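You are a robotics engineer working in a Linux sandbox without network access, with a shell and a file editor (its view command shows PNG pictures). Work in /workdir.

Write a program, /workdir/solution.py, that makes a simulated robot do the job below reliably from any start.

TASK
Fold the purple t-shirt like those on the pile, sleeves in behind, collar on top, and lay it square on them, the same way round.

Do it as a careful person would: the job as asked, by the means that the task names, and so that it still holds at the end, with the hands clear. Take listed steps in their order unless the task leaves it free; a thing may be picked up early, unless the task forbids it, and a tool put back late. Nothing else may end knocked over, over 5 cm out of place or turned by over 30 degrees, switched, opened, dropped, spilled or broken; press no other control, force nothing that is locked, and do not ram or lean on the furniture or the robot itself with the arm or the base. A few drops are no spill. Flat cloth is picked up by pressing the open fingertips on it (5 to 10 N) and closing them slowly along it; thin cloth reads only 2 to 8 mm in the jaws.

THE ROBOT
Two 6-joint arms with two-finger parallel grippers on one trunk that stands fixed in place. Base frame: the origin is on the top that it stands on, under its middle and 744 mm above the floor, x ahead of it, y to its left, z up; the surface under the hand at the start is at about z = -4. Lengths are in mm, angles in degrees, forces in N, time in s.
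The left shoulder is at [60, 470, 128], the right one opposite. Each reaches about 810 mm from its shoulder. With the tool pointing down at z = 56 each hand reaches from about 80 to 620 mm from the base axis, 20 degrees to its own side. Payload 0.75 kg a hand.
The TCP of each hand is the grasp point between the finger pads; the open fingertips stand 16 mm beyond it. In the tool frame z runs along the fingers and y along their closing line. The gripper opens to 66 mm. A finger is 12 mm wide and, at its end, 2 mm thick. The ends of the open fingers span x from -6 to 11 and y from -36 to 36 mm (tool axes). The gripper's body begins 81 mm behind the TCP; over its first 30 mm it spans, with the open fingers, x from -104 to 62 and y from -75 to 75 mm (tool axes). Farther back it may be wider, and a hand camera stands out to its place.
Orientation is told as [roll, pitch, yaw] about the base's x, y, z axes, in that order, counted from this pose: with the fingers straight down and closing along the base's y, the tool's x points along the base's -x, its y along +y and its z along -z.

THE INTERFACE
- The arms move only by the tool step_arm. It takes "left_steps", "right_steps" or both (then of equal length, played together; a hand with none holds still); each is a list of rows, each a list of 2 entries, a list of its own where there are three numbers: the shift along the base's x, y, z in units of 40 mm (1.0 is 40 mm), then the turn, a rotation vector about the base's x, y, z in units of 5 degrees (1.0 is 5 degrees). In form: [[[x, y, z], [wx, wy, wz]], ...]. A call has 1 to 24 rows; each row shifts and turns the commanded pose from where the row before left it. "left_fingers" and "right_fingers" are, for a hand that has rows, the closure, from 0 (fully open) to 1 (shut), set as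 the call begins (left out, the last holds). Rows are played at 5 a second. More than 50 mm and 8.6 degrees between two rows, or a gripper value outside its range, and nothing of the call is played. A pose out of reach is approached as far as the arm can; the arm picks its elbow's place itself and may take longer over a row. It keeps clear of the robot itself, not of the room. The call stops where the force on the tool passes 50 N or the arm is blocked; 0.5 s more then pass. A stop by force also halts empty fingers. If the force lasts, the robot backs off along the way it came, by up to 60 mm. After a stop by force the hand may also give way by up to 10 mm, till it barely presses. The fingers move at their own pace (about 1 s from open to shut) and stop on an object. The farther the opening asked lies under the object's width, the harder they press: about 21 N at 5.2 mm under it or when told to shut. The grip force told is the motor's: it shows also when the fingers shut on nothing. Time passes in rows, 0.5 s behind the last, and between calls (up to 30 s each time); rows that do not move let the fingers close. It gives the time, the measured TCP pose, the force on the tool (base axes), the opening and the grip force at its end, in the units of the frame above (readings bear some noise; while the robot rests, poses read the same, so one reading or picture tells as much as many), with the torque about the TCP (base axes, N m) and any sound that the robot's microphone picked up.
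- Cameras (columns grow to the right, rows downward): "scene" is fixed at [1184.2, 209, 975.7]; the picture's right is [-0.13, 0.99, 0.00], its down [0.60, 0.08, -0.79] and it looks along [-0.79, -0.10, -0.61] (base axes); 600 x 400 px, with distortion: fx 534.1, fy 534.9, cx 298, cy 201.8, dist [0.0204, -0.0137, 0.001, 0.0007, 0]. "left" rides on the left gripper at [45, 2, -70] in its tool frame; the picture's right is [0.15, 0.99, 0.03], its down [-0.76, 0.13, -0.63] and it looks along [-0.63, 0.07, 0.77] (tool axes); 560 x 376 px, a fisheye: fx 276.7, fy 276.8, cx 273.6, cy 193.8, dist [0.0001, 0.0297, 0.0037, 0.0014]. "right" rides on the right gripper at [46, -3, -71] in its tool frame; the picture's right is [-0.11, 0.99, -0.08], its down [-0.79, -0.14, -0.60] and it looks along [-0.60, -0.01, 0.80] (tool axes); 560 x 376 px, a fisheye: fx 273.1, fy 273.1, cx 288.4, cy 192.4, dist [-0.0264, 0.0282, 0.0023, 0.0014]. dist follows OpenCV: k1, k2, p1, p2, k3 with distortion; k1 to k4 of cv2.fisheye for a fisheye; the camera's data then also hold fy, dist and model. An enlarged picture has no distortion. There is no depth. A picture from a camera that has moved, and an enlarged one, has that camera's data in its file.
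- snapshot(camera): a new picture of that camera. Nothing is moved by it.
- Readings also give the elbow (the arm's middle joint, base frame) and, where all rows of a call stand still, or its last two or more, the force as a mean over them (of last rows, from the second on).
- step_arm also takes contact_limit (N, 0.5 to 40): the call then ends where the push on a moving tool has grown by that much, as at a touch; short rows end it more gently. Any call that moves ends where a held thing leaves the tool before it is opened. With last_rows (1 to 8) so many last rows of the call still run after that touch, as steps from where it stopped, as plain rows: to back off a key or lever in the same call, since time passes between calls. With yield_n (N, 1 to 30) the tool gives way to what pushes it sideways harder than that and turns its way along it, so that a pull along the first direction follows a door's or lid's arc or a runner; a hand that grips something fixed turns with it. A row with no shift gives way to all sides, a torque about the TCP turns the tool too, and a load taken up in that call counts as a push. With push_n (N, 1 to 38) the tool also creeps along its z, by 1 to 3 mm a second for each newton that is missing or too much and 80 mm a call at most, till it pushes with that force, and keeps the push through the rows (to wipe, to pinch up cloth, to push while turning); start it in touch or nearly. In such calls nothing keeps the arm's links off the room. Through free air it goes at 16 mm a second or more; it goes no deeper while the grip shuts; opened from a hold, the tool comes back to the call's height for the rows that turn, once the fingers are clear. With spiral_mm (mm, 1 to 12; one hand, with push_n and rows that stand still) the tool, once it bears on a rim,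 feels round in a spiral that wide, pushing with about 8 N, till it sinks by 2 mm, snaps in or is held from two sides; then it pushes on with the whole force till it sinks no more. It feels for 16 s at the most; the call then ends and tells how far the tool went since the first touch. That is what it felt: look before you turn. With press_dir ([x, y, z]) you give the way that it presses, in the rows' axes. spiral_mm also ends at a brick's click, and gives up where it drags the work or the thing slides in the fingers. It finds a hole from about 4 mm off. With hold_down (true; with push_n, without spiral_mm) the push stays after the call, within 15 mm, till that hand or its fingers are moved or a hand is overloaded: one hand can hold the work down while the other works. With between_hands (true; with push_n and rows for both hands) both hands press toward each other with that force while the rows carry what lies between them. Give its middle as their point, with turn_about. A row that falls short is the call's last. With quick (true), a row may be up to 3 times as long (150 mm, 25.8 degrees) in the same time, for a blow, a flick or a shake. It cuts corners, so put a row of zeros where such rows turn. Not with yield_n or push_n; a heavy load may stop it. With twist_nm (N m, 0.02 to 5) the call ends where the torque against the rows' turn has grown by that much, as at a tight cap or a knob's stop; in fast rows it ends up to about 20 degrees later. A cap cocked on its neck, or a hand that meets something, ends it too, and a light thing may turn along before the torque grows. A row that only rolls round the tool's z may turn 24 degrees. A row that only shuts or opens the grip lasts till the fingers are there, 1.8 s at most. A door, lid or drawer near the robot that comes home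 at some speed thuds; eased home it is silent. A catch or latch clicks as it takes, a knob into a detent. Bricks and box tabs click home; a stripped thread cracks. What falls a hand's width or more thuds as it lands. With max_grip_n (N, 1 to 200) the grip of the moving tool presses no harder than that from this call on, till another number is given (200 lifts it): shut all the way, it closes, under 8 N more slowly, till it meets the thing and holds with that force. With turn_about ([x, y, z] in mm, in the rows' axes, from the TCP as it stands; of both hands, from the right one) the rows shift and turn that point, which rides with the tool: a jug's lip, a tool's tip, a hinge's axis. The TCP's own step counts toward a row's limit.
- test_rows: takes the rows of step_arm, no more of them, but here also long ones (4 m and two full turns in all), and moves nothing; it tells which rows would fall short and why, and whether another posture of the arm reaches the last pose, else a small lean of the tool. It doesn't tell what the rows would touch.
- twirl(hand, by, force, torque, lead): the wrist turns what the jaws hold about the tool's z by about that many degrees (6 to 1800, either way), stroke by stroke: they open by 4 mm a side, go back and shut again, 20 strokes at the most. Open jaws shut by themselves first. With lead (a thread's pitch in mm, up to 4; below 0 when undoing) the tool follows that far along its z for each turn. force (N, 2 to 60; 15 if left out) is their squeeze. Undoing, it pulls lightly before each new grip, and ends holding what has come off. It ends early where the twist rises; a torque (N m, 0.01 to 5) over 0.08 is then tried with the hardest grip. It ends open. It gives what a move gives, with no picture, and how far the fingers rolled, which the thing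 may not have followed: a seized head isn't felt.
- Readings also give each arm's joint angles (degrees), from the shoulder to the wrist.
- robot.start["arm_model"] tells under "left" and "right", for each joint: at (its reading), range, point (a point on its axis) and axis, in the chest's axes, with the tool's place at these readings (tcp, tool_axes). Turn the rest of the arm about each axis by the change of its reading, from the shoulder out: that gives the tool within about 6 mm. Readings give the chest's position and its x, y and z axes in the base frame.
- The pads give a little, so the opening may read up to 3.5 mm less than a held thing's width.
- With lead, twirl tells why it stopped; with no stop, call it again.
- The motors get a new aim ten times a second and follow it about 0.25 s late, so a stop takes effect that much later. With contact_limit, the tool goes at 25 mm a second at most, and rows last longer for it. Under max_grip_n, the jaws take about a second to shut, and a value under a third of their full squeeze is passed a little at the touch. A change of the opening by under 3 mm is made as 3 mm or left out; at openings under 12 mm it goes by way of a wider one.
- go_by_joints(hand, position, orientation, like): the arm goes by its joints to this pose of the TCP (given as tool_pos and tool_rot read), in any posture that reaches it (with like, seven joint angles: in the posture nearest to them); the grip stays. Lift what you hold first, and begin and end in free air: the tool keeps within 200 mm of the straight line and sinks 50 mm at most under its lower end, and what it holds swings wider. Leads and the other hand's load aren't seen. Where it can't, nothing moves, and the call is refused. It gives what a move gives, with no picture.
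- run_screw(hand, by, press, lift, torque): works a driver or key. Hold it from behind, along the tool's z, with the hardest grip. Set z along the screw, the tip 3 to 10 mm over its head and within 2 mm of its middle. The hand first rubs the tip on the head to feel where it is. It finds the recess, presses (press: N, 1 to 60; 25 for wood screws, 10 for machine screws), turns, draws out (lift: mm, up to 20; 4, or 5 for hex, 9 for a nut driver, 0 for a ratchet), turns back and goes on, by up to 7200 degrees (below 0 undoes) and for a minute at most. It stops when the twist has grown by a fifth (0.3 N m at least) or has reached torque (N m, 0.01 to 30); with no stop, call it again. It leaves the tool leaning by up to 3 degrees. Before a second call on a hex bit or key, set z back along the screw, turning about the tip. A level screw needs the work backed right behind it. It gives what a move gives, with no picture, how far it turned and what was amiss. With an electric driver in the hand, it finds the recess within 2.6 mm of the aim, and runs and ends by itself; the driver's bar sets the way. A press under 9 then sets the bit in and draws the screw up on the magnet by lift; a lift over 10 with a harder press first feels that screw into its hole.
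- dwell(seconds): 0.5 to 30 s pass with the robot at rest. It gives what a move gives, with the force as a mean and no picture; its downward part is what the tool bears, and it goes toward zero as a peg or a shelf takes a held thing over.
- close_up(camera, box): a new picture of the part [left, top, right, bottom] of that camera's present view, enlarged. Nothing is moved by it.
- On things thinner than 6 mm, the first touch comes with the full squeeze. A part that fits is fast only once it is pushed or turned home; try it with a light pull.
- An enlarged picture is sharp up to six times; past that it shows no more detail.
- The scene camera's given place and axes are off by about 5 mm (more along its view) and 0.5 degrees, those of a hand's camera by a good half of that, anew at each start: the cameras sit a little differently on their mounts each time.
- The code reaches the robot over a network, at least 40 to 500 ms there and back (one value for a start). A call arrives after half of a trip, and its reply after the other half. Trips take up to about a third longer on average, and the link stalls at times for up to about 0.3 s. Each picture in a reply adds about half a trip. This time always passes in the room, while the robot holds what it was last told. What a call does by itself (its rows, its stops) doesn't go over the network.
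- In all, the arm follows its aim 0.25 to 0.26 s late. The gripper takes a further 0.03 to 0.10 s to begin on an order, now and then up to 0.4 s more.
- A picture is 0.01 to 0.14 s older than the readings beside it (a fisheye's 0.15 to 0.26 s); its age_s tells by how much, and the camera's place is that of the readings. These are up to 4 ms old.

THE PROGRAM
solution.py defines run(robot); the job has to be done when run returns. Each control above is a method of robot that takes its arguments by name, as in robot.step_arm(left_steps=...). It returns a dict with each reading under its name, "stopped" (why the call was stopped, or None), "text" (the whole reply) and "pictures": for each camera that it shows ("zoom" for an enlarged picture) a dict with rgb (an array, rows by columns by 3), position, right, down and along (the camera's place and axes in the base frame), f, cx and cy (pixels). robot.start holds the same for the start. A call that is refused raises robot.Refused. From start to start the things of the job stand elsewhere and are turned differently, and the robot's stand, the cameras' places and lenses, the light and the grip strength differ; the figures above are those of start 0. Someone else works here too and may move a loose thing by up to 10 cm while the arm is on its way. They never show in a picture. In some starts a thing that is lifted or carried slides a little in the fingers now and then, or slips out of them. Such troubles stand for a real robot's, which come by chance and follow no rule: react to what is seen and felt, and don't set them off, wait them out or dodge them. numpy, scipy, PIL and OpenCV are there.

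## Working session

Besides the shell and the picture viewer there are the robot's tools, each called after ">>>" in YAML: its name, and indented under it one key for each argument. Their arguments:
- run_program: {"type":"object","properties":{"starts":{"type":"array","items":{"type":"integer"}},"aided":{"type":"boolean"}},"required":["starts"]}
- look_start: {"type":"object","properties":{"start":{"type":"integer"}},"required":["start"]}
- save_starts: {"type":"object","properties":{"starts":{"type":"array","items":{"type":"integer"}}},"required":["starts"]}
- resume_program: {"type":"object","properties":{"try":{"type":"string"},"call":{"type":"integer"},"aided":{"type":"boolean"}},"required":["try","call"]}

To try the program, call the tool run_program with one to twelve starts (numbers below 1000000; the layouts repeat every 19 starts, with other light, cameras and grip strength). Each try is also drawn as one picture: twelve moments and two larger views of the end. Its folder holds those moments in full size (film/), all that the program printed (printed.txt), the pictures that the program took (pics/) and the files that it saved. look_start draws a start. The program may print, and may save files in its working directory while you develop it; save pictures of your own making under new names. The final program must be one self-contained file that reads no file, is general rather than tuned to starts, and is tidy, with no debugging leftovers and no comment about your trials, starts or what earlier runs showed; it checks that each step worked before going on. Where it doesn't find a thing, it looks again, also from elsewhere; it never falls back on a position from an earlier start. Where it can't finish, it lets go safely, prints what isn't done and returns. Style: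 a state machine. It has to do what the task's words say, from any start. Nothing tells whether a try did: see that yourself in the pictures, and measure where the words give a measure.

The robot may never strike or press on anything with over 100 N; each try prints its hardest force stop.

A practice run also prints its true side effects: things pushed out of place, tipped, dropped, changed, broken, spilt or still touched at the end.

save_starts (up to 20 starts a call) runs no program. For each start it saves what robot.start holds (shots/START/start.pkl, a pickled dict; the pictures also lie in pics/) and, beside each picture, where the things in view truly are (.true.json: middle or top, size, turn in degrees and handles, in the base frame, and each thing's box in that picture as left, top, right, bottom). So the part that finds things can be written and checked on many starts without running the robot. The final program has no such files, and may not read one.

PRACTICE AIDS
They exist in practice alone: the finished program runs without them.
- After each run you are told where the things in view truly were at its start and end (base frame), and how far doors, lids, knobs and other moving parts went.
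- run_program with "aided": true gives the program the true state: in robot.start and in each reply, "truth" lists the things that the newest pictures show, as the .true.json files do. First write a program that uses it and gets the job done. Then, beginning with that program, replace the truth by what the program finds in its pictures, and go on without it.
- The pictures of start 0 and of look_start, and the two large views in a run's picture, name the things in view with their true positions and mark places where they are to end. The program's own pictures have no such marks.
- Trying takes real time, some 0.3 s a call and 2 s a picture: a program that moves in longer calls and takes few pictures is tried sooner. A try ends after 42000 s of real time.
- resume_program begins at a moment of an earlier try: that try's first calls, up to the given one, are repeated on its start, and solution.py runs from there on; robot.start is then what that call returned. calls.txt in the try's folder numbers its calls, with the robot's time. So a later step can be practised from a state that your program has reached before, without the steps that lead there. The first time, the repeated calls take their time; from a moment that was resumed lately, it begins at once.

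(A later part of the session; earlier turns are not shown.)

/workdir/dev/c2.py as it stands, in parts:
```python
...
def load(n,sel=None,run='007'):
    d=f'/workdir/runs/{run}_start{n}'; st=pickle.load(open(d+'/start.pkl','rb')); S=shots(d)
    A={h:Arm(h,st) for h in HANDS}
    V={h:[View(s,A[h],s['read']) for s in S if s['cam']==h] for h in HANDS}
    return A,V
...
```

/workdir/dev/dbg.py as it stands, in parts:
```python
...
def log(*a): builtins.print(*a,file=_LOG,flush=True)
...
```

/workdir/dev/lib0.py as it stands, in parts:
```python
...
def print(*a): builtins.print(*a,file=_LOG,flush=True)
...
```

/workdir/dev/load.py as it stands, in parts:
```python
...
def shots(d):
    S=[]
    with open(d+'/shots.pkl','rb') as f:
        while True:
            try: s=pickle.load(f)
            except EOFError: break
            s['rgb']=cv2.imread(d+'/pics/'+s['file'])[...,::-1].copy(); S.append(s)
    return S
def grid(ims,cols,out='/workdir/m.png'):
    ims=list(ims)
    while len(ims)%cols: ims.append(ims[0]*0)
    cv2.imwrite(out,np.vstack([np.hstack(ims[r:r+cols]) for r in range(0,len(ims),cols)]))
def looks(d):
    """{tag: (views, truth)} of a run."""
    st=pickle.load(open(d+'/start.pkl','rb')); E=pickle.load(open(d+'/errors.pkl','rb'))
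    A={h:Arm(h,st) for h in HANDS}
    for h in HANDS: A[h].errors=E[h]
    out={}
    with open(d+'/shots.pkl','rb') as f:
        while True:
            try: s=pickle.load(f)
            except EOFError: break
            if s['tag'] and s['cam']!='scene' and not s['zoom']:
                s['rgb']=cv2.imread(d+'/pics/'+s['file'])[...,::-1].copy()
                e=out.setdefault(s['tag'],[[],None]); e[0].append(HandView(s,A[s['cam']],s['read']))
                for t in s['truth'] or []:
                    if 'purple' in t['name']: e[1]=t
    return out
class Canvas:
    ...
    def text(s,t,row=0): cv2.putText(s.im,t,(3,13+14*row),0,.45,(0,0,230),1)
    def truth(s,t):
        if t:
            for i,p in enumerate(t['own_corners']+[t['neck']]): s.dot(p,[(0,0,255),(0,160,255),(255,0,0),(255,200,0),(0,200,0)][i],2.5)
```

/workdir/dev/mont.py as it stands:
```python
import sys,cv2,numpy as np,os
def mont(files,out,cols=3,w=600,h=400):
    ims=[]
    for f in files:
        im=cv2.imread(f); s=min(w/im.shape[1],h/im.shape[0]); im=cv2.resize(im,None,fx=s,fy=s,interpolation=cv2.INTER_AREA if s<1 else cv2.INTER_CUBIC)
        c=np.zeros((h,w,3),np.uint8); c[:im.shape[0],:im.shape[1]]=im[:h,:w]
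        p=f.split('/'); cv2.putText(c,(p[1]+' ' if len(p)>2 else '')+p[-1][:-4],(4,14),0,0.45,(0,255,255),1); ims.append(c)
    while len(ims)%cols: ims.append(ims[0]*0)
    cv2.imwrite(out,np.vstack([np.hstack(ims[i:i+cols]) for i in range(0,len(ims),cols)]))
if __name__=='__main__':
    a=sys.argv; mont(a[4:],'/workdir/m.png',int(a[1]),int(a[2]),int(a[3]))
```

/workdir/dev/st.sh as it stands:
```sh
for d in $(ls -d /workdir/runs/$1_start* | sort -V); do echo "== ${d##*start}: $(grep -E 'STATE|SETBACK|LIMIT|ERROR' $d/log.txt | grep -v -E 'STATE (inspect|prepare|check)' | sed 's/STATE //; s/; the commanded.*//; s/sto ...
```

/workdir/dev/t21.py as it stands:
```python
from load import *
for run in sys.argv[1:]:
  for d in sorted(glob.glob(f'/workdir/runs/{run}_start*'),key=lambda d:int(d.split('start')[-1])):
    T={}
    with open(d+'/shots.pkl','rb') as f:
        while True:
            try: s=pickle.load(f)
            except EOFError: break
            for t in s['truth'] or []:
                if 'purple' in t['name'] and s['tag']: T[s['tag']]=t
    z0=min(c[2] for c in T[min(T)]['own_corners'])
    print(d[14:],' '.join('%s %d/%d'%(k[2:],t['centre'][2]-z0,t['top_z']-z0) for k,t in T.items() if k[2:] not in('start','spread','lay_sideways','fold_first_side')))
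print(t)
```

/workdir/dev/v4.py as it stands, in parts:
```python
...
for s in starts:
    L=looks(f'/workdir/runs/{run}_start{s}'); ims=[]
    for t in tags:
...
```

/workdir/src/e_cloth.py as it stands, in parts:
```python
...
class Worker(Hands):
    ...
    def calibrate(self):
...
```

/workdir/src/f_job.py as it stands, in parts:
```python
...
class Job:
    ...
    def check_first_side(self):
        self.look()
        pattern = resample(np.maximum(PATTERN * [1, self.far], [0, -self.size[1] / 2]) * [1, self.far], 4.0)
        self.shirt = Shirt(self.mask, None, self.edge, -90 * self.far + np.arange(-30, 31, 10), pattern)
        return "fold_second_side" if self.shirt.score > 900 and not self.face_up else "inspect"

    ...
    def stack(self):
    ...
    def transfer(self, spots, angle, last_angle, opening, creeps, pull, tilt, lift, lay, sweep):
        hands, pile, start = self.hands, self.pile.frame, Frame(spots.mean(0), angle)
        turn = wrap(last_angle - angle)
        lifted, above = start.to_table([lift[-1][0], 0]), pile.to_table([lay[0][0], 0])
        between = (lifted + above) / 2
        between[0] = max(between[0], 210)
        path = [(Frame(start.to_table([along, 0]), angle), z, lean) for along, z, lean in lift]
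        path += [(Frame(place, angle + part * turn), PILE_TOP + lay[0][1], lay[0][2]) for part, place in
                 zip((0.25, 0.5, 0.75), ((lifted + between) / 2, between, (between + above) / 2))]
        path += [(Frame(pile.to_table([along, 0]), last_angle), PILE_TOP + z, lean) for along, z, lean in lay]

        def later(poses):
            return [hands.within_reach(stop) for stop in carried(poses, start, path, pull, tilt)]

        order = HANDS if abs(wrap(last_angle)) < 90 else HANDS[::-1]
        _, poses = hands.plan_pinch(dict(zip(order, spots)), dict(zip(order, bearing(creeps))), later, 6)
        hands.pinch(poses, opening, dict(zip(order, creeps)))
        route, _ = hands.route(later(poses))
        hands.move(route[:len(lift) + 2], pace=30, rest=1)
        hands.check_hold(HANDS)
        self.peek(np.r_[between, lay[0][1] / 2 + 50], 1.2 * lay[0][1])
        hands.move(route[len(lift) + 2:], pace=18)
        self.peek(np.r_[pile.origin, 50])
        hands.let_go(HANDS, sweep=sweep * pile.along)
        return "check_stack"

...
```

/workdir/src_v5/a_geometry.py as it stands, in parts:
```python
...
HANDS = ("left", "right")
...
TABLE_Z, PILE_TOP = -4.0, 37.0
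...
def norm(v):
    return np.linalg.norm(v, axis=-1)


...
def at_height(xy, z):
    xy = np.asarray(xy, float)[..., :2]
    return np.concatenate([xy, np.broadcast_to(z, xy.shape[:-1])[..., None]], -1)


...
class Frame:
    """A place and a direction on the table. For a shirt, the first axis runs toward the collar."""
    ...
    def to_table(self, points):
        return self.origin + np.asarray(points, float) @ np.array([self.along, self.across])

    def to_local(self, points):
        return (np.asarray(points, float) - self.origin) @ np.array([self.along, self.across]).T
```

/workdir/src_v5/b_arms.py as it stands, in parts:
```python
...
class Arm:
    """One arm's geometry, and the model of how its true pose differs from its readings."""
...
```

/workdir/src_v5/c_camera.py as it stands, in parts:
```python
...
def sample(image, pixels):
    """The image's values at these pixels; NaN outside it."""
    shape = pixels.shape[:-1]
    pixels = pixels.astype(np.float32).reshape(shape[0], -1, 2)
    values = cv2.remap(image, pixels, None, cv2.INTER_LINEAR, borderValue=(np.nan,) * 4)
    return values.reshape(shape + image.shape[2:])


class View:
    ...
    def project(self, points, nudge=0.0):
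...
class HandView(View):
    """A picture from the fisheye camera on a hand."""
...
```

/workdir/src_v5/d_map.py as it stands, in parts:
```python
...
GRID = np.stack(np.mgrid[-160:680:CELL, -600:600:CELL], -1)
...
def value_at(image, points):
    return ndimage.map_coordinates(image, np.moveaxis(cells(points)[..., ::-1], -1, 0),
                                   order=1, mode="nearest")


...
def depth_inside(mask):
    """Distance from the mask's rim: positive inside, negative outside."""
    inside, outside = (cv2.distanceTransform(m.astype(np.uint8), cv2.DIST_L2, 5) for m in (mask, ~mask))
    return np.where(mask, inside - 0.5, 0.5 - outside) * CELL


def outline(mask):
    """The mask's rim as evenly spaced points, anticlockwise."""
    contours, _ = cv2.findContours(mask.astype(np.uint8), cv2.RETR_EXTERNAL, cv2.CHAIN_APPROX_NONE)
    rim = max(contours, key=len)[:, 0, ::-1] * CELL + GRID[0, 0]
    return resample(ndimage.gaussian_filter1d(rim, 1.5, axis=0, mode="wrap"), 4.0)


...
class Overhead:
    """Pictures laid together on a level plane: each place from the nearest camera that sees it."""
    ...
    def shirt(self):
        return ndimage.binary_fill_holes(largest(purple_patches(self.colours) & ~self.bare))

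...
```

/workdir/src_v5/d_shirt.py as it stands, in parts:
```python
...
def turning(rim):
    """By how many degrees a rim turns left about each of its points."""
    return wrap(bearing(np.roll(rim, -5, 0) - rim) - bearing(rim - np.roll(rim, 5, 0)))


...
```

```bash
cd /workdir/dev; sh st.sh 019; python t21.py 019 | head -12; cat > v6.py <<'EOF'
"""v6.py RUN scale [starts]: strip, packet, close look at the pile (with the true pile)"""
from load import *
run,k=sys.argv[1],float(sys.argv[2])
starts=sys.argv[3:] or sorted((d.split('start')[-1] for d in glob.glob(f'/workdir/runs/{run}_start*')),key=int)
SZ={'fold_second_side':(8,470),'halve':(14,300)}
Hh=330; rows=[]
def pile_view(d,k,which=-1):
    st=pickle.load(open(d+'/start.pkl','rb')); E=pickle.load(open(d+'/errors.pkl','rb'))
    S=[s for s in shots(d) if s['cam']!='scene' and not s['tag'] and 'check_stack' in s['who']]
    n=len(np.arange(-165,165,1/k))
    if not S: return np.zeros((n,n,3),np.uint8)
    s=S[which]; A=Arm(s['cam'],st); A.errors=E[s['cam']]; V=HandView(s,A,s['read'])
    P=max((t for t in s['truth'] if 'folded' in t['name']),key=lambda t:t['centre'][2]); T=[t for t in s['truth'] if 'purple' in t['name']][0]
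    F=Frame(P['centre'],P['yaw']+90); a=-np.arange(-165,165,1/k); loc=np.stack(np.meshgrid(a,a,indexing='ij'),-1)
    im=(np.nan_to_num(sample(V.colours,V.project(at_height(F.to_table(loc),P['centre'][2]+22))))[...,::-1]*300).clip(0,255).astype(np.uint8).copy()
    px=lambda p:tuple(((165-np.asarray(p)[::-1])*k).round().astype(int).tolist())
    cv2.rectangle(im,px([114.5,94.5]),px([-114.5,-94.5]),(0,255,0),1)
    for i,p in enumerate(T['own_corners']+[T['neck']]): cv2.circle(im,px(F.to_local(p[:2])),3,[(0,0,255),(0,160,255),(255,0,0),(255,200,0),(0,200,0)][i],-1)
    cv2.putText(im,'%d/%d'%(T['centre'][2]-P['centre'][2]-11,T['top_z']-P['centre'][2]-11),(3,13),0,.45,(0,0,230),1)
    return im
for s in starts:
    d=f'/workdir/runs/{run}_start{s}'; L=looks(d); ims=[]
    for t in SZ:
        z,w=SZ[t]; c=[x for x in L if x[2:]==t]
        if not c: ims.append(np.zeros((len(np.arange(0,Hh,1/k)),len(np.arange(0,w,1/k)),3),np.uint8)); continue
        V,T=L[c[-1]]; O=Overhead(V,TABLE_Z+z); P=GRID[O.shirt()]; m=np.round((P.min(0)+P.max(0))/2)
        C=Canvas(O,k,(m[0]-Hh/2,m[0]+Hh/2),(m[1]-w/2,m[1]+w/2),300); C.truth(T); ims.append(C.im)
        if t!='halve': C.text(s+' '+' '.join(str(v) for v in eval(open(d+'/log.txt').readline()).values()))
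    ims.append(pile_view(d,k))
    h=min(i.shape[0] for i in ims); rows.append(np.hstack([i[:h] for i in ims]))
h,w=min(r.shape[0] for r in rows),min(r.shape[1] for r in rows)
grid([r[:h,:w] for r in rows],max(1,2000//w))
EOF
python v6.py 019 0.8
```

```text
== 0: spread;lay_sideways;fold_first_side;fold_second_side;halve;stack;
== 3: spread;lay_sideways;fold_first_side;fold_second_side;halve;stack;
== 4: spread;lay_sideways;fold_first_side;fold_second_side;halve;stack;
== 6: spread;lay_sideways;lay_sideways;fold_first_side;fold_second_side;halve;stack;
== 7: spread;lay_sideways;lay_sideways;fold_first_side;fold_second_side;halve;stack;
== 8: spread;lay_sideways;lay_sideways;lay_sideways;fold_first_side;fold_second_side;halve;stack;
== 9: spread;lay_sideways;lay_sideways;fold_first_side;fold_second_side;halve;stack;
== 12: spread;lay_sideways;lay_sideways;fold_first_side;fold_second_side;halve;stack;
== 13: spread;lay_sideways;fold_first_side;fold_second_side;halve;
== 15: spread;lay_sideways;fold_first_side;fold_second_side;halve;
== 18: spread;lay_sideways;lay_sideways;fold_first_side;fold_second_side;halve;stack;
== 20: spread;lay_sideways;lay_sideways;fold_first_side;fold_second_side;halve;stack;
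019_start0 fold_second_side 7/37 halve 13/44 stack 49/89
019_start3 fold_second_side 8/31 halve 14/47 stack 54/78
019_start4 fold_second_side 7/29 halve 14/43 stack 56/79
019_start6 fold_second_side 7/47 halve 12/41 stack 59/89
019_start7 fold_second_side 8/57 halve 15/46 stack 57/89
019_start8 fold_second_side 7/36 halve 13/36 stack 58/88
019_start9 fold_second_side 7/51 halve 12/42 stack 54/76
019_start12 fold_second_side 7/44 halve 13/51 stack 57/77
019_start13 fold_second_side 6/40 halve 55/90
019_start15 fold_second_side 7/33 halve 53/112
019_start18 fold_second_side 8/43 halve 13/40 stack 55/78
019_start20 fold_second_side 7/33 halve 15/64 stack 53/78
```

View /workdir/m.png

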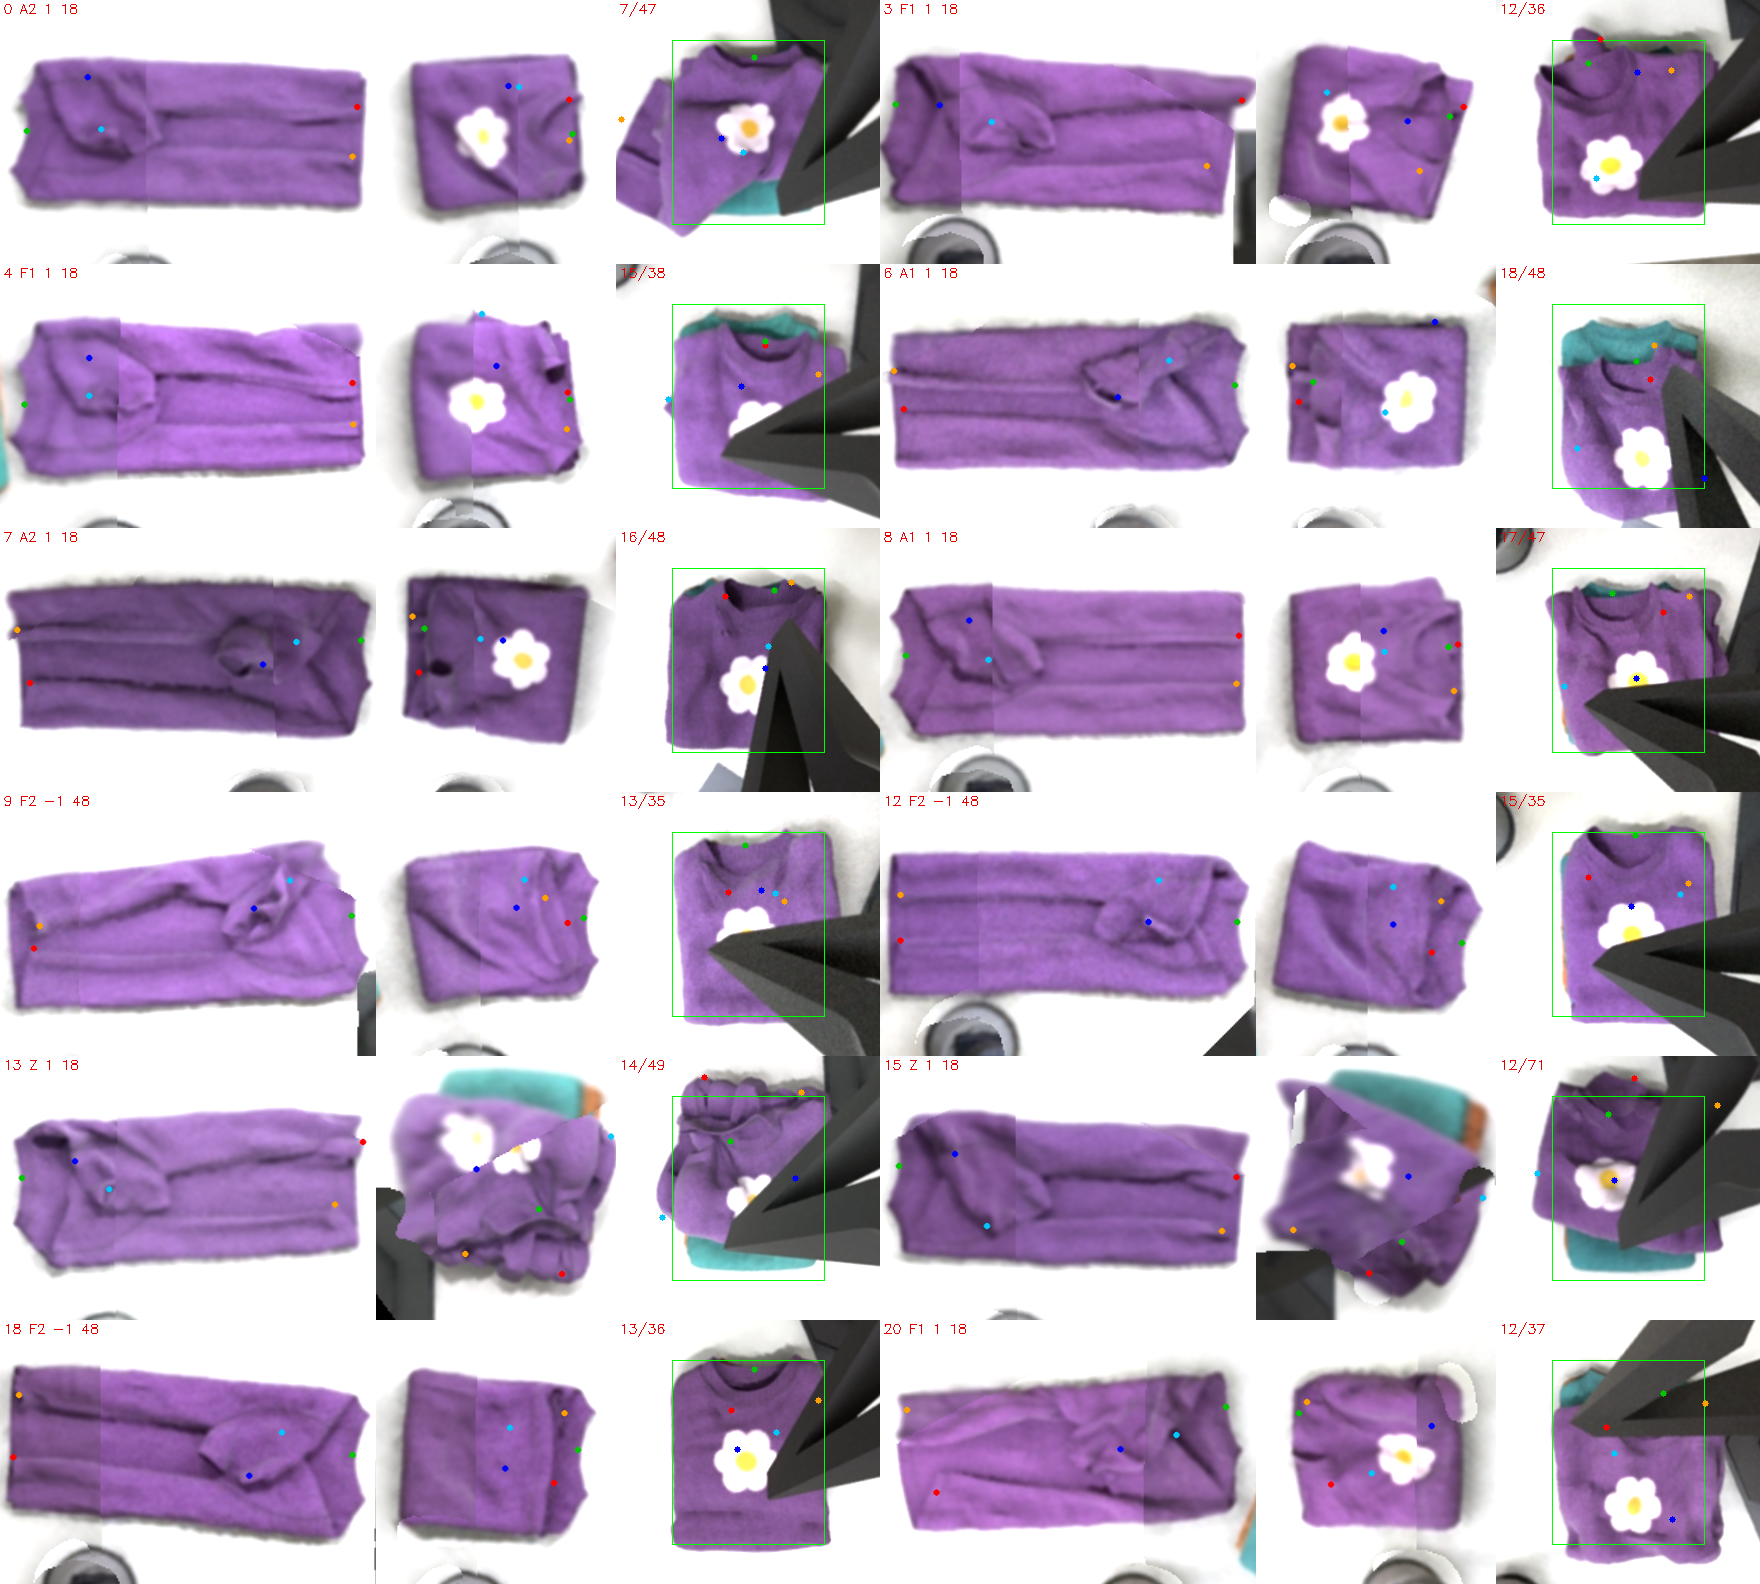

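```bash
cd /workdir; python dev/mont.py 5 400 267 $(for s in 9 12 18 4 3; do ls runs/019_start$s/pics/*zoom.png | tail -5; done)
```

```text
(no output)
```

View /workdir/m.png

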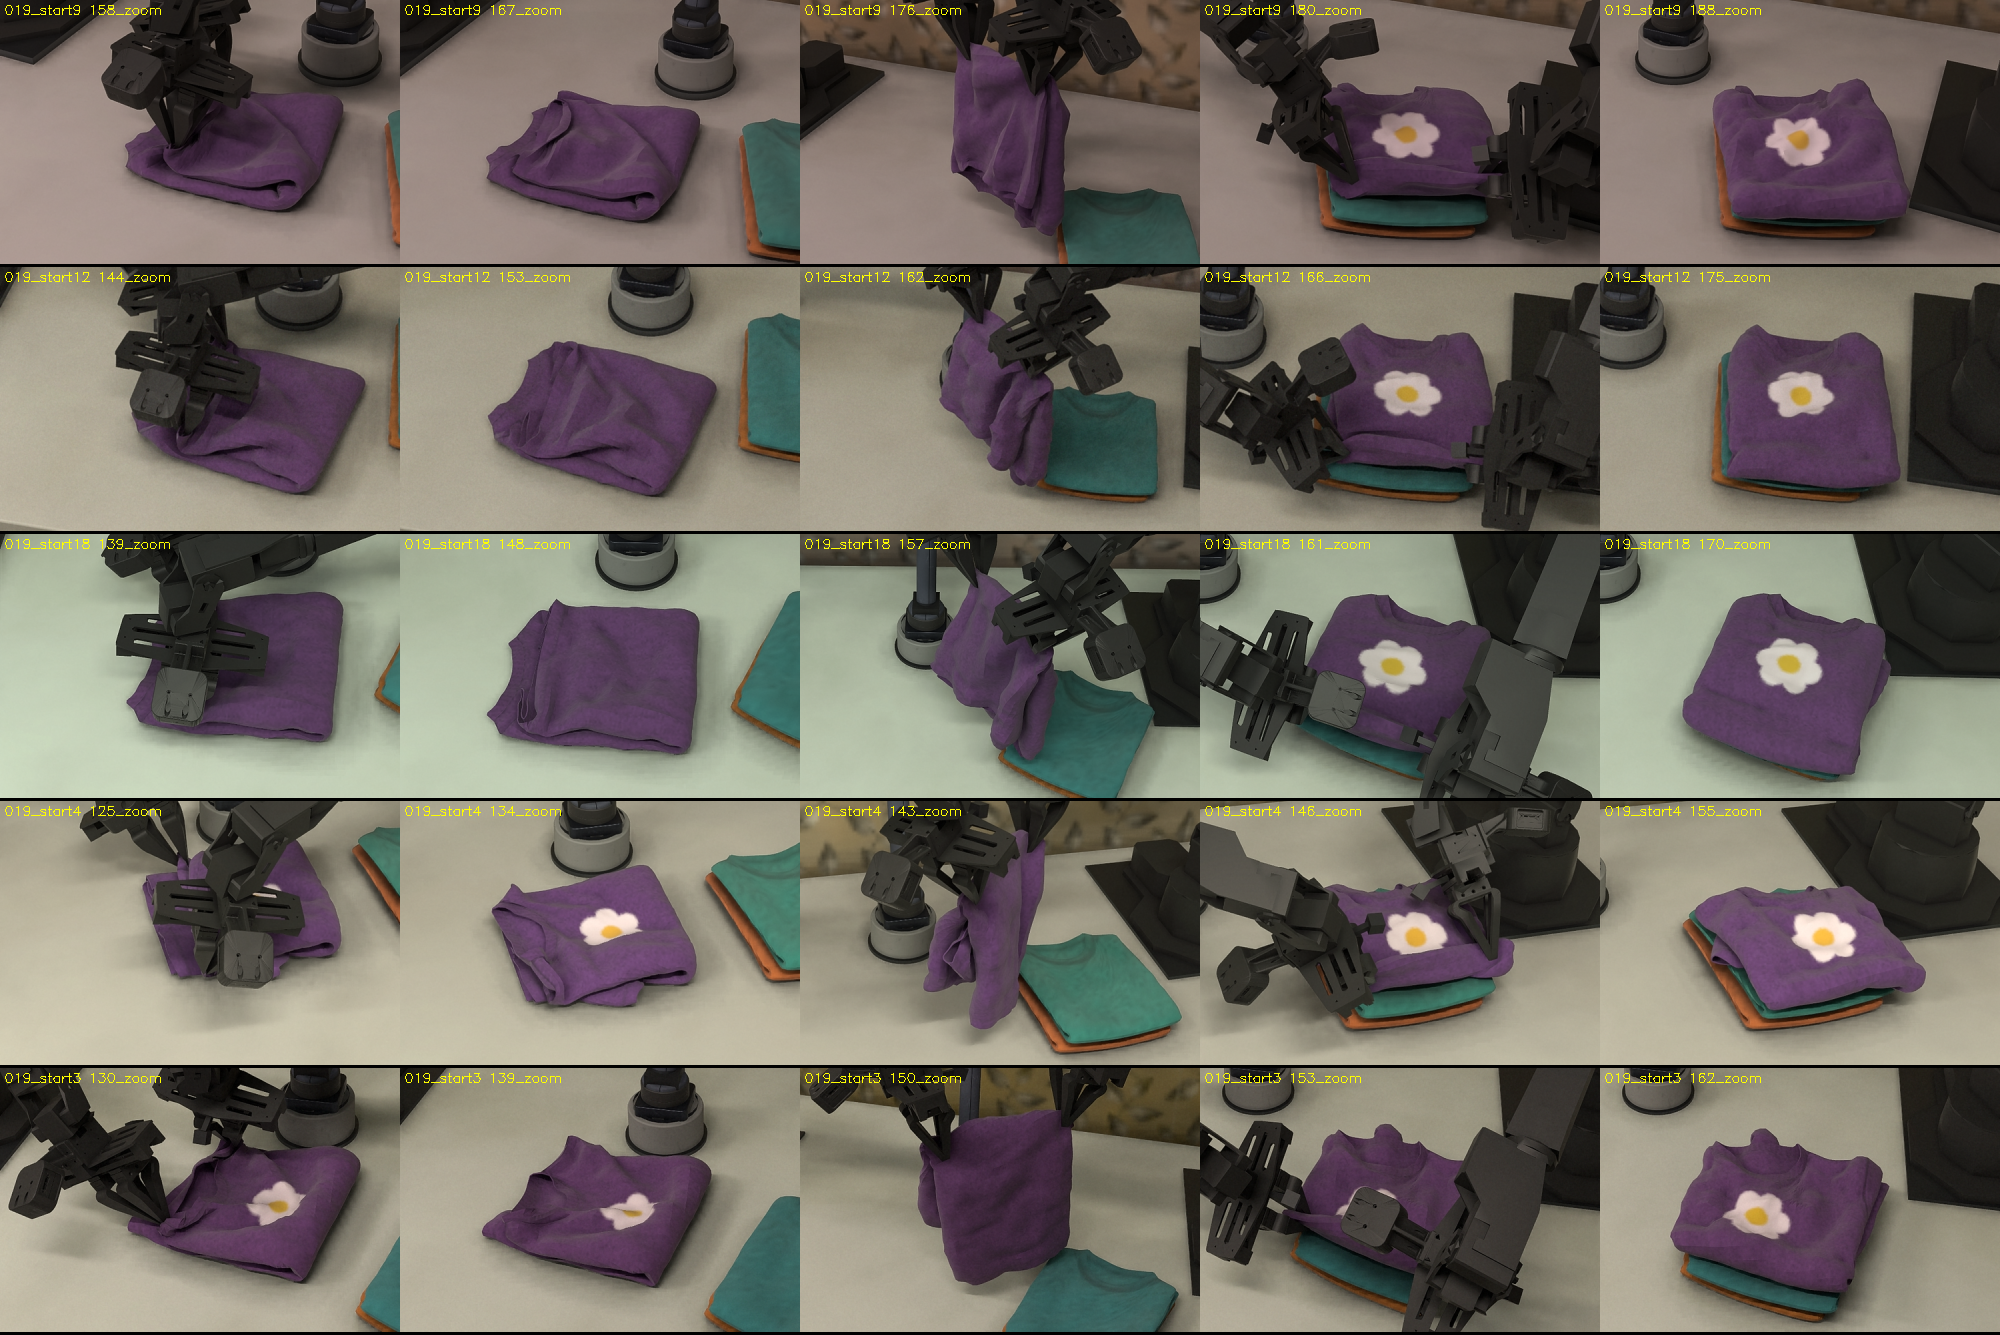

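```bash
cd /workdir/dev; cat > t22.py <<'EOF'
from load import *
for run in sys.argv[1:]:
  for d in sorted(glob.glob(f'/workdir/runs/{run}_start*'),key=lambda d:int(d.split('start')[-1])):
    last=None; out=[]; lw=''
    with open(d+'/shots.pkl','rb') as f:
        while True:
            try: s=pickle.load(f)
            except EOFError: break
            P=[t for t in s['truth'] or [] if 'folded' in t['name']]
            if len(P)<2: continue
            P=max(P,key=lambda t:t['centre'][2]); c=np.r_[P['centre'][:2],P['yaw']]
            w='#%d %s'%(s['n'],s['tag'] or s['who'].split('<')[-1])
            if last is not None and norm(c-last)>2.5: out.append('%s..%s %s'%(lw,w,c-last))
            last=c; lw=w
    if out: print(d[14:],out)
EOF
python t22.py 019; grep -A40 "STATE stack" ../runs/019_start18/log.txt | cut -c1-210 | sed 's/array//g' | head -30
```

```text
019_start0 ['#122 stack..#132 _run_code [-17.  -5.   0.]']
019_start3 ['#125 stack..#128 stack [ 4. -3.  2.]', '#128 stack..#138 _run_code [ 13. -15.   8.]']
019_start6 ['#140 stack..#143 stack [28. 13.  0.]']
019_start18 ['#131 stack..#134 stack [ 8. -7.  1.]', '#134 stack..#144 _run_code [ 1. -3.  2.]']
STATE stack
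#124 _m<go_outward<stand_by<pinch w1482 t209.7 L [284, 236, 312] F[-0.4, -0.2, 1.5] g51.5/0 R [285, -243, 312] F[0.2, 0.8, 1.5] g51.5/0 
#125 _m<pinch<transfer<stack w1484 t212.0 L [286, 57, 115] F[-2.4, 5.5, -1.7] g51.5/0 R [148, 58, 115] F[0.4, 1.1, 2.0] g51.5/0 
#126 _m<pinch<transfer<stack w1499 t213.9 L [285, 57, 14] F[1.1, -0.6, 7.7] g51.5/0 R [147, 61, 20] F[-1.2, 5.6, 19.7] g52.3/3 
   landed {'left': (([282.6,  53.6,   1. ,  -5.4,  -4.5,  -5.6]), ([ 0.5, -2.5,  5.6])), 'right': (([140.2,  67. ,   1. ,  -5.4,  15.4,  -7.5]), ([ 0.5, -0.6,  9.8]))}
#127 _m<press<pinch w1516 t214.8 L [285, 57, 13] F[0.5, -0.2, 10.0] g51.5/0 R [147, 61, 20] F[-2.0, 0.2, 16.6] g52.3/2 
#128 _m<press<pinch w1532 t215.7 L [285, 57, 13] F[1.2, -1.0, 9.8] g51.5/0 R [147, 60, 21] F[-0.8, -5.9, 9.8] g51.9/0 
#129 _m<pinch<transfer w1587 t218.6 L [283, 46, 15] F[0.4, 0.4, 13.2] g11.3/13 R [147, 51, 23] F[-0.5, 3.7, 16.1] g12.9/13 
#130 _m<transfer<stack w1668 t223.2 L [282, 146, 272] F[3.2, -6.8, 3.0] g6.2/27 R [157, 66, 270] F[-0.2, -9.7, -5.3] g7.0/16 
   landed {'left': (([274.8, 146.1, 262.7,  29.5, -13.1,  -7.4]), ([-0.1, -3.6,  1.1])), 'right': (([145.2,  72.7, 262.7,  29.5,  17. ,  17. ]), ([ 5.6,  0.4, -0.2]))}
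#132 _m<transfer<stack w1753 t229.1 L [218, 321, 170] F[-4.4, -0.9, -1.5] g6.2/27 R [163, 171, 157] F[-2.7, -8.9, -2.2] g7.0/15 
#133 _m<transfer<stack w1795 t231.6 L [329, 269, 63] F[-5.9, 0.9, 2.0] g6.2/28 R [271, 120, 64] F[-5.8, -7.6, 3.6] g7.4/16 
   landed {'left': (([320.4, 266.8,  53. ,  64.4, -38. ,   1.6]), ([ 0.6, -2.1,  2.8])), 'right': (([256.1, 132.4,  53. ,  64.4, -25.1,  28.6]), ([1. , 1.1, 6.8]))}
#135 _m<let_go<transfer w1821 t233.3 L [332, 271, 64] F[-3.8, 2.2, -0.3] g30.4/0 R [272, 118, 64] F[-5.6, -10.5, -0.7] g29.6/0 
#136 _m<let_go<transfer w1834 t234.4 L [352, 261, 70] F[-5.2, 3.7, -0.9] g30.4/0 R [292, 104, 56] F[7.5, 10.7, -1.1] g29.6/0 
#137 _m<let_go<transfer w1846 t236.6 L [383, 283, 184] F[-0.7, 0.2, -3.2] g30.4/0 R [312, 58, 172] F[0.9, 1.2, -2.6] g29.6/0 
STATE check_stack
#138 _m<go_outward<survey<survey w1847 t239.5 L [282, 246, 310] F[-0.1, 0.0, -3.5] g30.4/0 R [283, -253, 313] F[4.1, 3.8, 2.1] g29.6/0 
#139 _m<go_outward<survey<survey w1849 t241.8 L [211, 174, 511] F[0.4, 0.1, -2.2] g65.9/0 R [214, -178, 510] F[0.2, 1.6, -1.5] g65.5/0 
#143 _m<check_stack w1852 t244.4 L [212, 227, 347] F[2.3, -2.3, 4.7] g65.9/0 
LOOK stack 44616.0 {'own_corners': [[152.0, 229.0, 40.0], [183.0, 334.0, 46.0], [200.0, 217.0, 42.0], [199.0, 270.0, 66.0]], 'neck': [116.0, 276.0, 39.0], 'top_z': 74.0, 'lies_open': 0.3}
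```

```bash
cd /workdir/dev; cat > v7.py <<'EOF'
"""v7.py RUN scale starts... : every look of these starts"""
from load import *
run,k=sys.argv[1],float(sys.argv[2]); ims=[]; cols=int(2000/(480*k))
for s in sys.argv[3:]:
    s,*span=s.split(':'); d=f'/workdir/runs/{run}_start{s}'; L=looks(d); row=[]
    for t,(V,T) in L.items():
        if span and not int(span[0])<=int(t[:2])<=int(span[1]) or not span and (t[2:] in('start','stack')): continue
        O=Overhead(V,TABLE_Z+4); P=GRID[O.shirt()]; m=np.round((P.min(0)+P.max(0))/2) if len(P) else np.array([250,0])
        C=Canvas(O,k,(m[0]-220,m[0]+220),(m[1]-240,m[1]+240),300); C.truth(T); C.text(s+' '+t[:12]+' %d,%d'%tuple(m)); row.append(C.im[:int(440*k)-1,:int(480*k)-1])
    ims+=row+([row[0]*0]*(-len(row)%cols) if not span else [])
grid(ims,cols)
EOF
python v7.py 019 0.68 9 20 3 12 7
```

```text
(no output)
```

View /workdir/m.png

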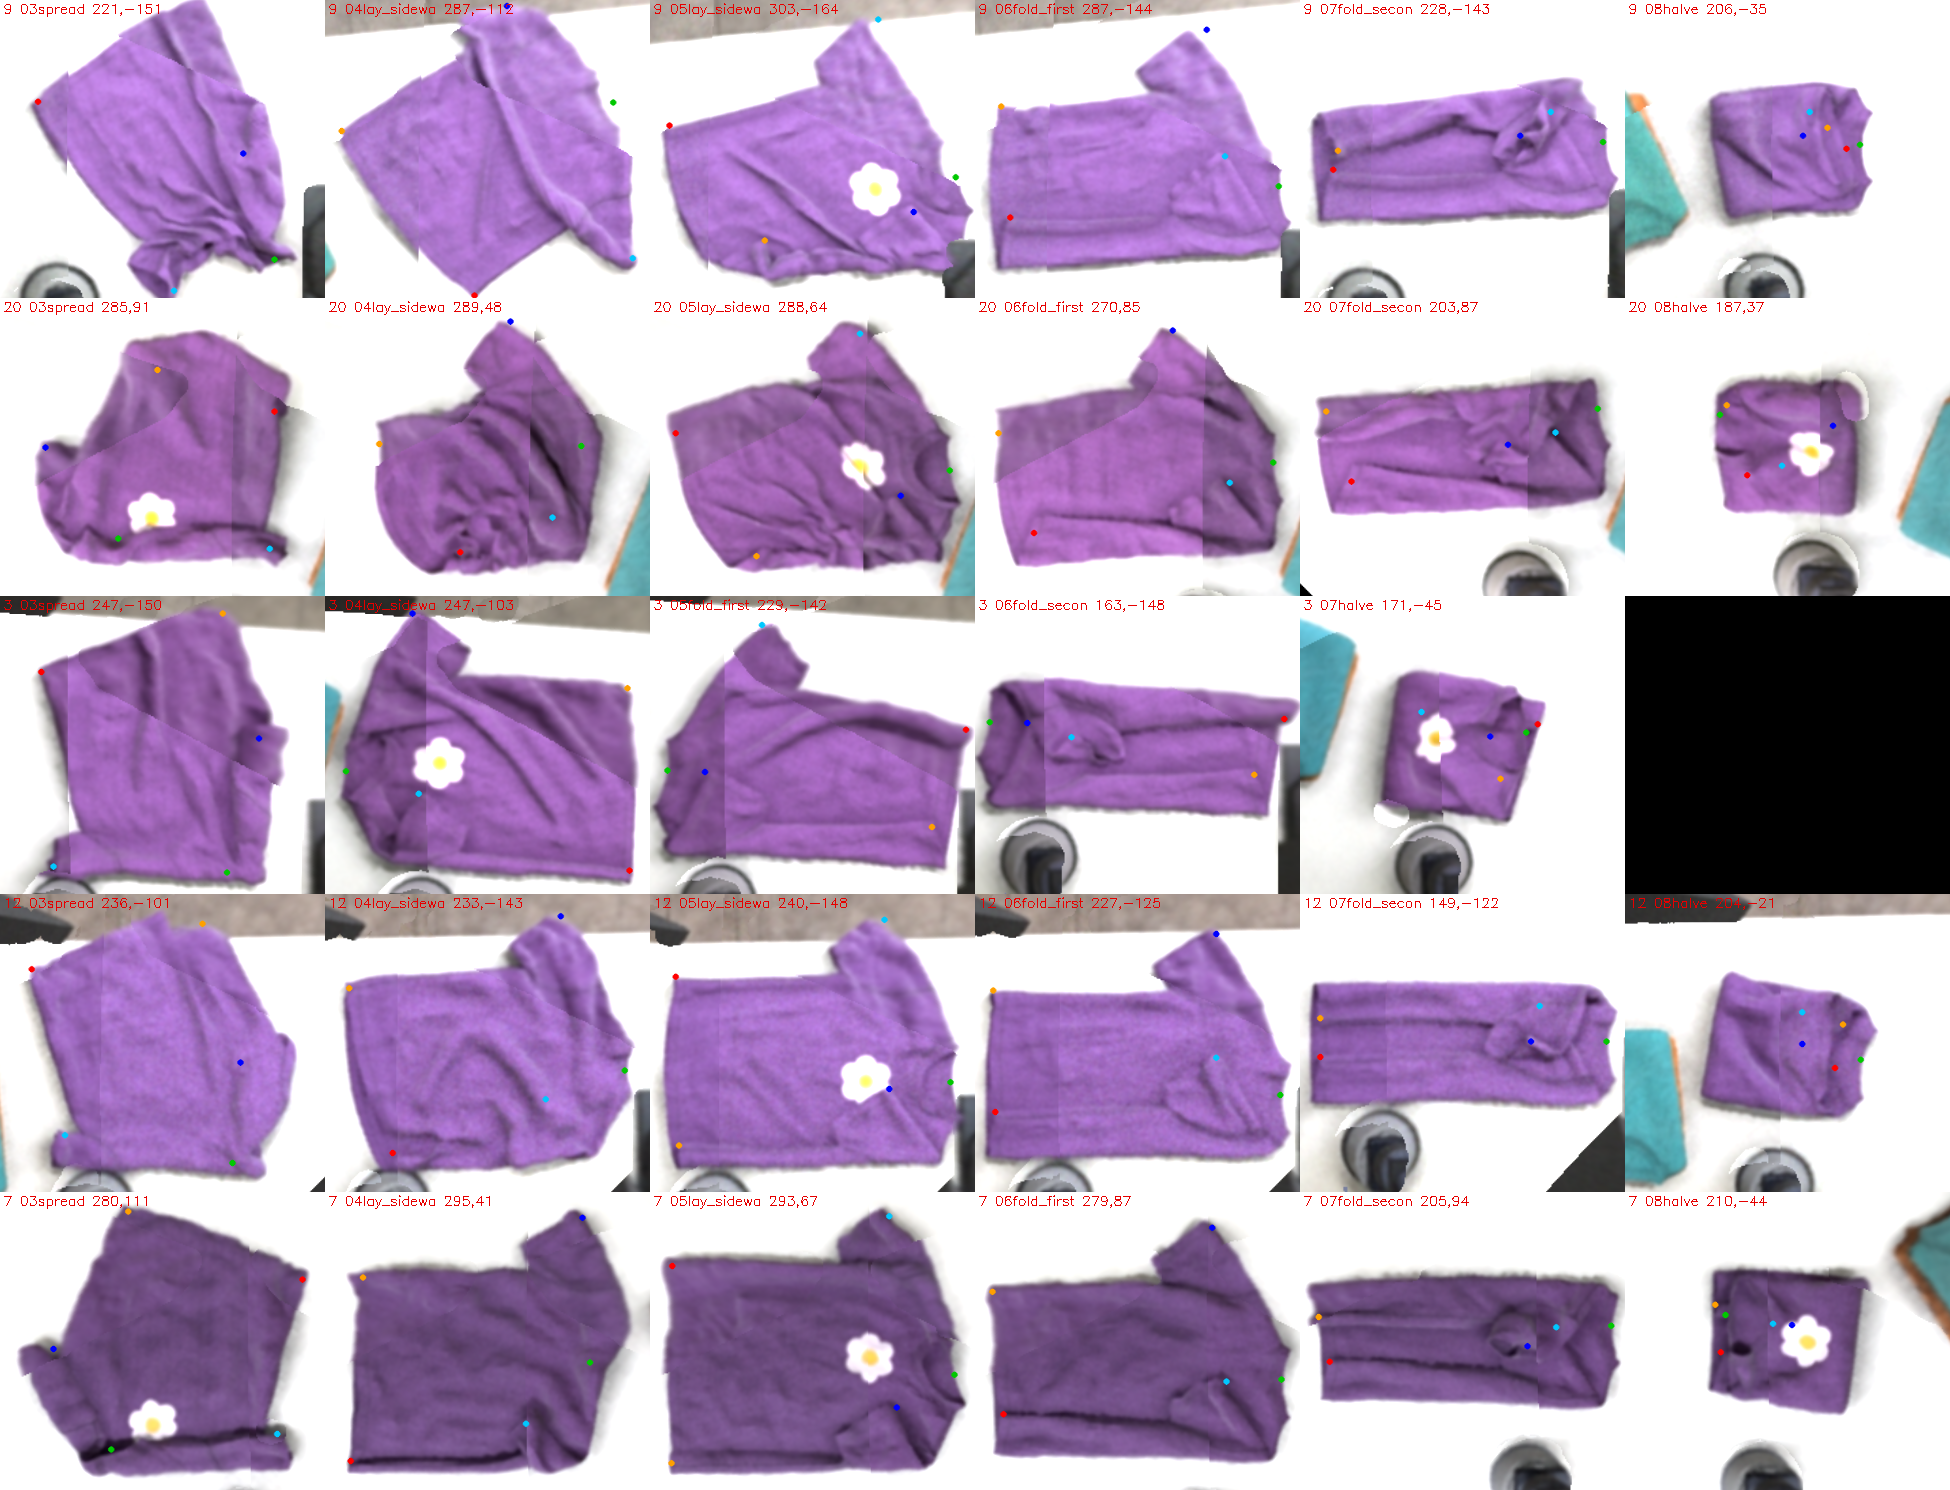

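```bash
cd /workdir/dev; cat > t23.py <<'EOF'
"""per-camera map error at the true corners after the first fold; RE=1 recalibrates from the saved views"""
from load import *
def recal(d):
    st=pickle.load(open(d+'/start.pkl','rb')); S=shots(d); E={}; N={}
    for h in HANDS:
        A=Arm(h,st); V=[HandView(s,A,s['read']) for s in S if s['cam']==h and 'calibrate' in s['who']]; N[h]=calibrate(A,V); E[h]=A.errors
    return E,N
if __name__=='__main__':
 for run in sys.argv[1:]:
  for d in sorted(glob.glob(f'/workdir/runs/{run}_start*'),key=lambda d:int(d.split('start')[-1])):
    L=looks(d); c=[x for x in L if x[2:]=='fold_first_side']
    if not c: continue
    V,T=L[c[-1]]; out=[]; N=''
    if os.environ.get('RE'):
        E,N=recal(d)
        for v in V: v.arm.errors=E[v.arm.name]
    C=np.array(T['own_corners']); far=[max(C[:2],key=lambda p:p[0]),max(C[2:],key=lambda p:p[0])]
    for v in V:
        O=Overhead([v],TABLE_Z+4); rim=outline(O.shirt()); t=turning(rim)
        for p in far:
            ok=norm(rim-p[:2])<32
            out.append(str((rim[ok][t[ok].argmax()]-p[:2]).round().astype(int)) if ok.any() and value_at(depth_inside(O.seen),p[None,:2])[0]>15 and p[2]>-12 else '-')
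    print(d[14:],'z',C[:,2].min(),'L',*out[:2],' R',*out[2:],N)
EOF
RE=1 python t23.py 019; python t23.py 018
```

```text
019_start0 z -3.0 L [-5 -1] -  R - [ 4 -5] {'left': 358, 'right': 350}
019_start3 z 1.0 L [-2 -6] [ -4 -18]  R - - {'left': 246, 'right': 286}
019_start4 z -3.0 L [  2 -11] [  6 -10]  R - [ 3 -8] {'left': 186, 'right': 345}
019_start6 z -1.0 L - [ 4 10]  R [-3  0] - {'left': 266, 'right': 305}
019_start7 z 1.0 L - [ 7 12]  R [2 3] [ 7 16] {'left': 277, 'right': 251}
019_start8 z 1.0 L [6 1] [ 7 -9]  R - [ 4 -4] {'left': 268, 'right': 288}
019_start9 z -8.0 L - [-3 25]  R [-5  4] - {'left': 241, 'right': 329}
019_start12 z -3.0 L [-5 -1] [6 5]  R [-6 -2] - {'left': 295, 'right': 215}
019_start13 z 2.0 L [1 4] [-27  10]  R - [ 7 -8] {'left': 288, 'right': 348}
019_start15 z 7.0 L [ 4 -5] [  4 -14]  R - [ 2 -9] {'left': 263, 'right': 371}
019_start18 z -3.0 L [5 1] [4 7]  R [ 4 -1] - {'left': 360, 'right': 281}
019_start20 z -6.0 L - [ 0 16]  R [30 -1] [ 0 14] {'left': 192, 'right': 283}
018_start0 z -3.0 L [3 3] [  4 -13]  R - [ 4 -6] 
018_start3 z 0.0 L [-1 -6] [4 4]  R [-2  2] - 
018_start4 z -4.0 L - [6 6]  R [-3 -1] - 
018_start6 z -2.0 L - [11  5]  R [12  4] [9 7] 
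018_start7 z 0.0 L [ 4 -1] -  R - [10 -1] 
018_start8 z 7.0 L - [8 8]  R [-5  4] - 
018_start9 z -10.0 L [ 8 12] [ 4 -5]  R - [  0 -23] 
018_start12 z -8.0 L [ 6 -1] [ 5 -4]  R - [ 6 -7] 
018_start13 z 1.0 L [7 5] [-20  14]  R - [10 -5] 
018_start15 z 8.0 L - [5 8]  R [4 7] - 
018_start18 z 1.0 L - [10  1]  R [1 5] - 
018_start20 z -6.0 L - [19 17]  R [10  6] [19 14] 
```

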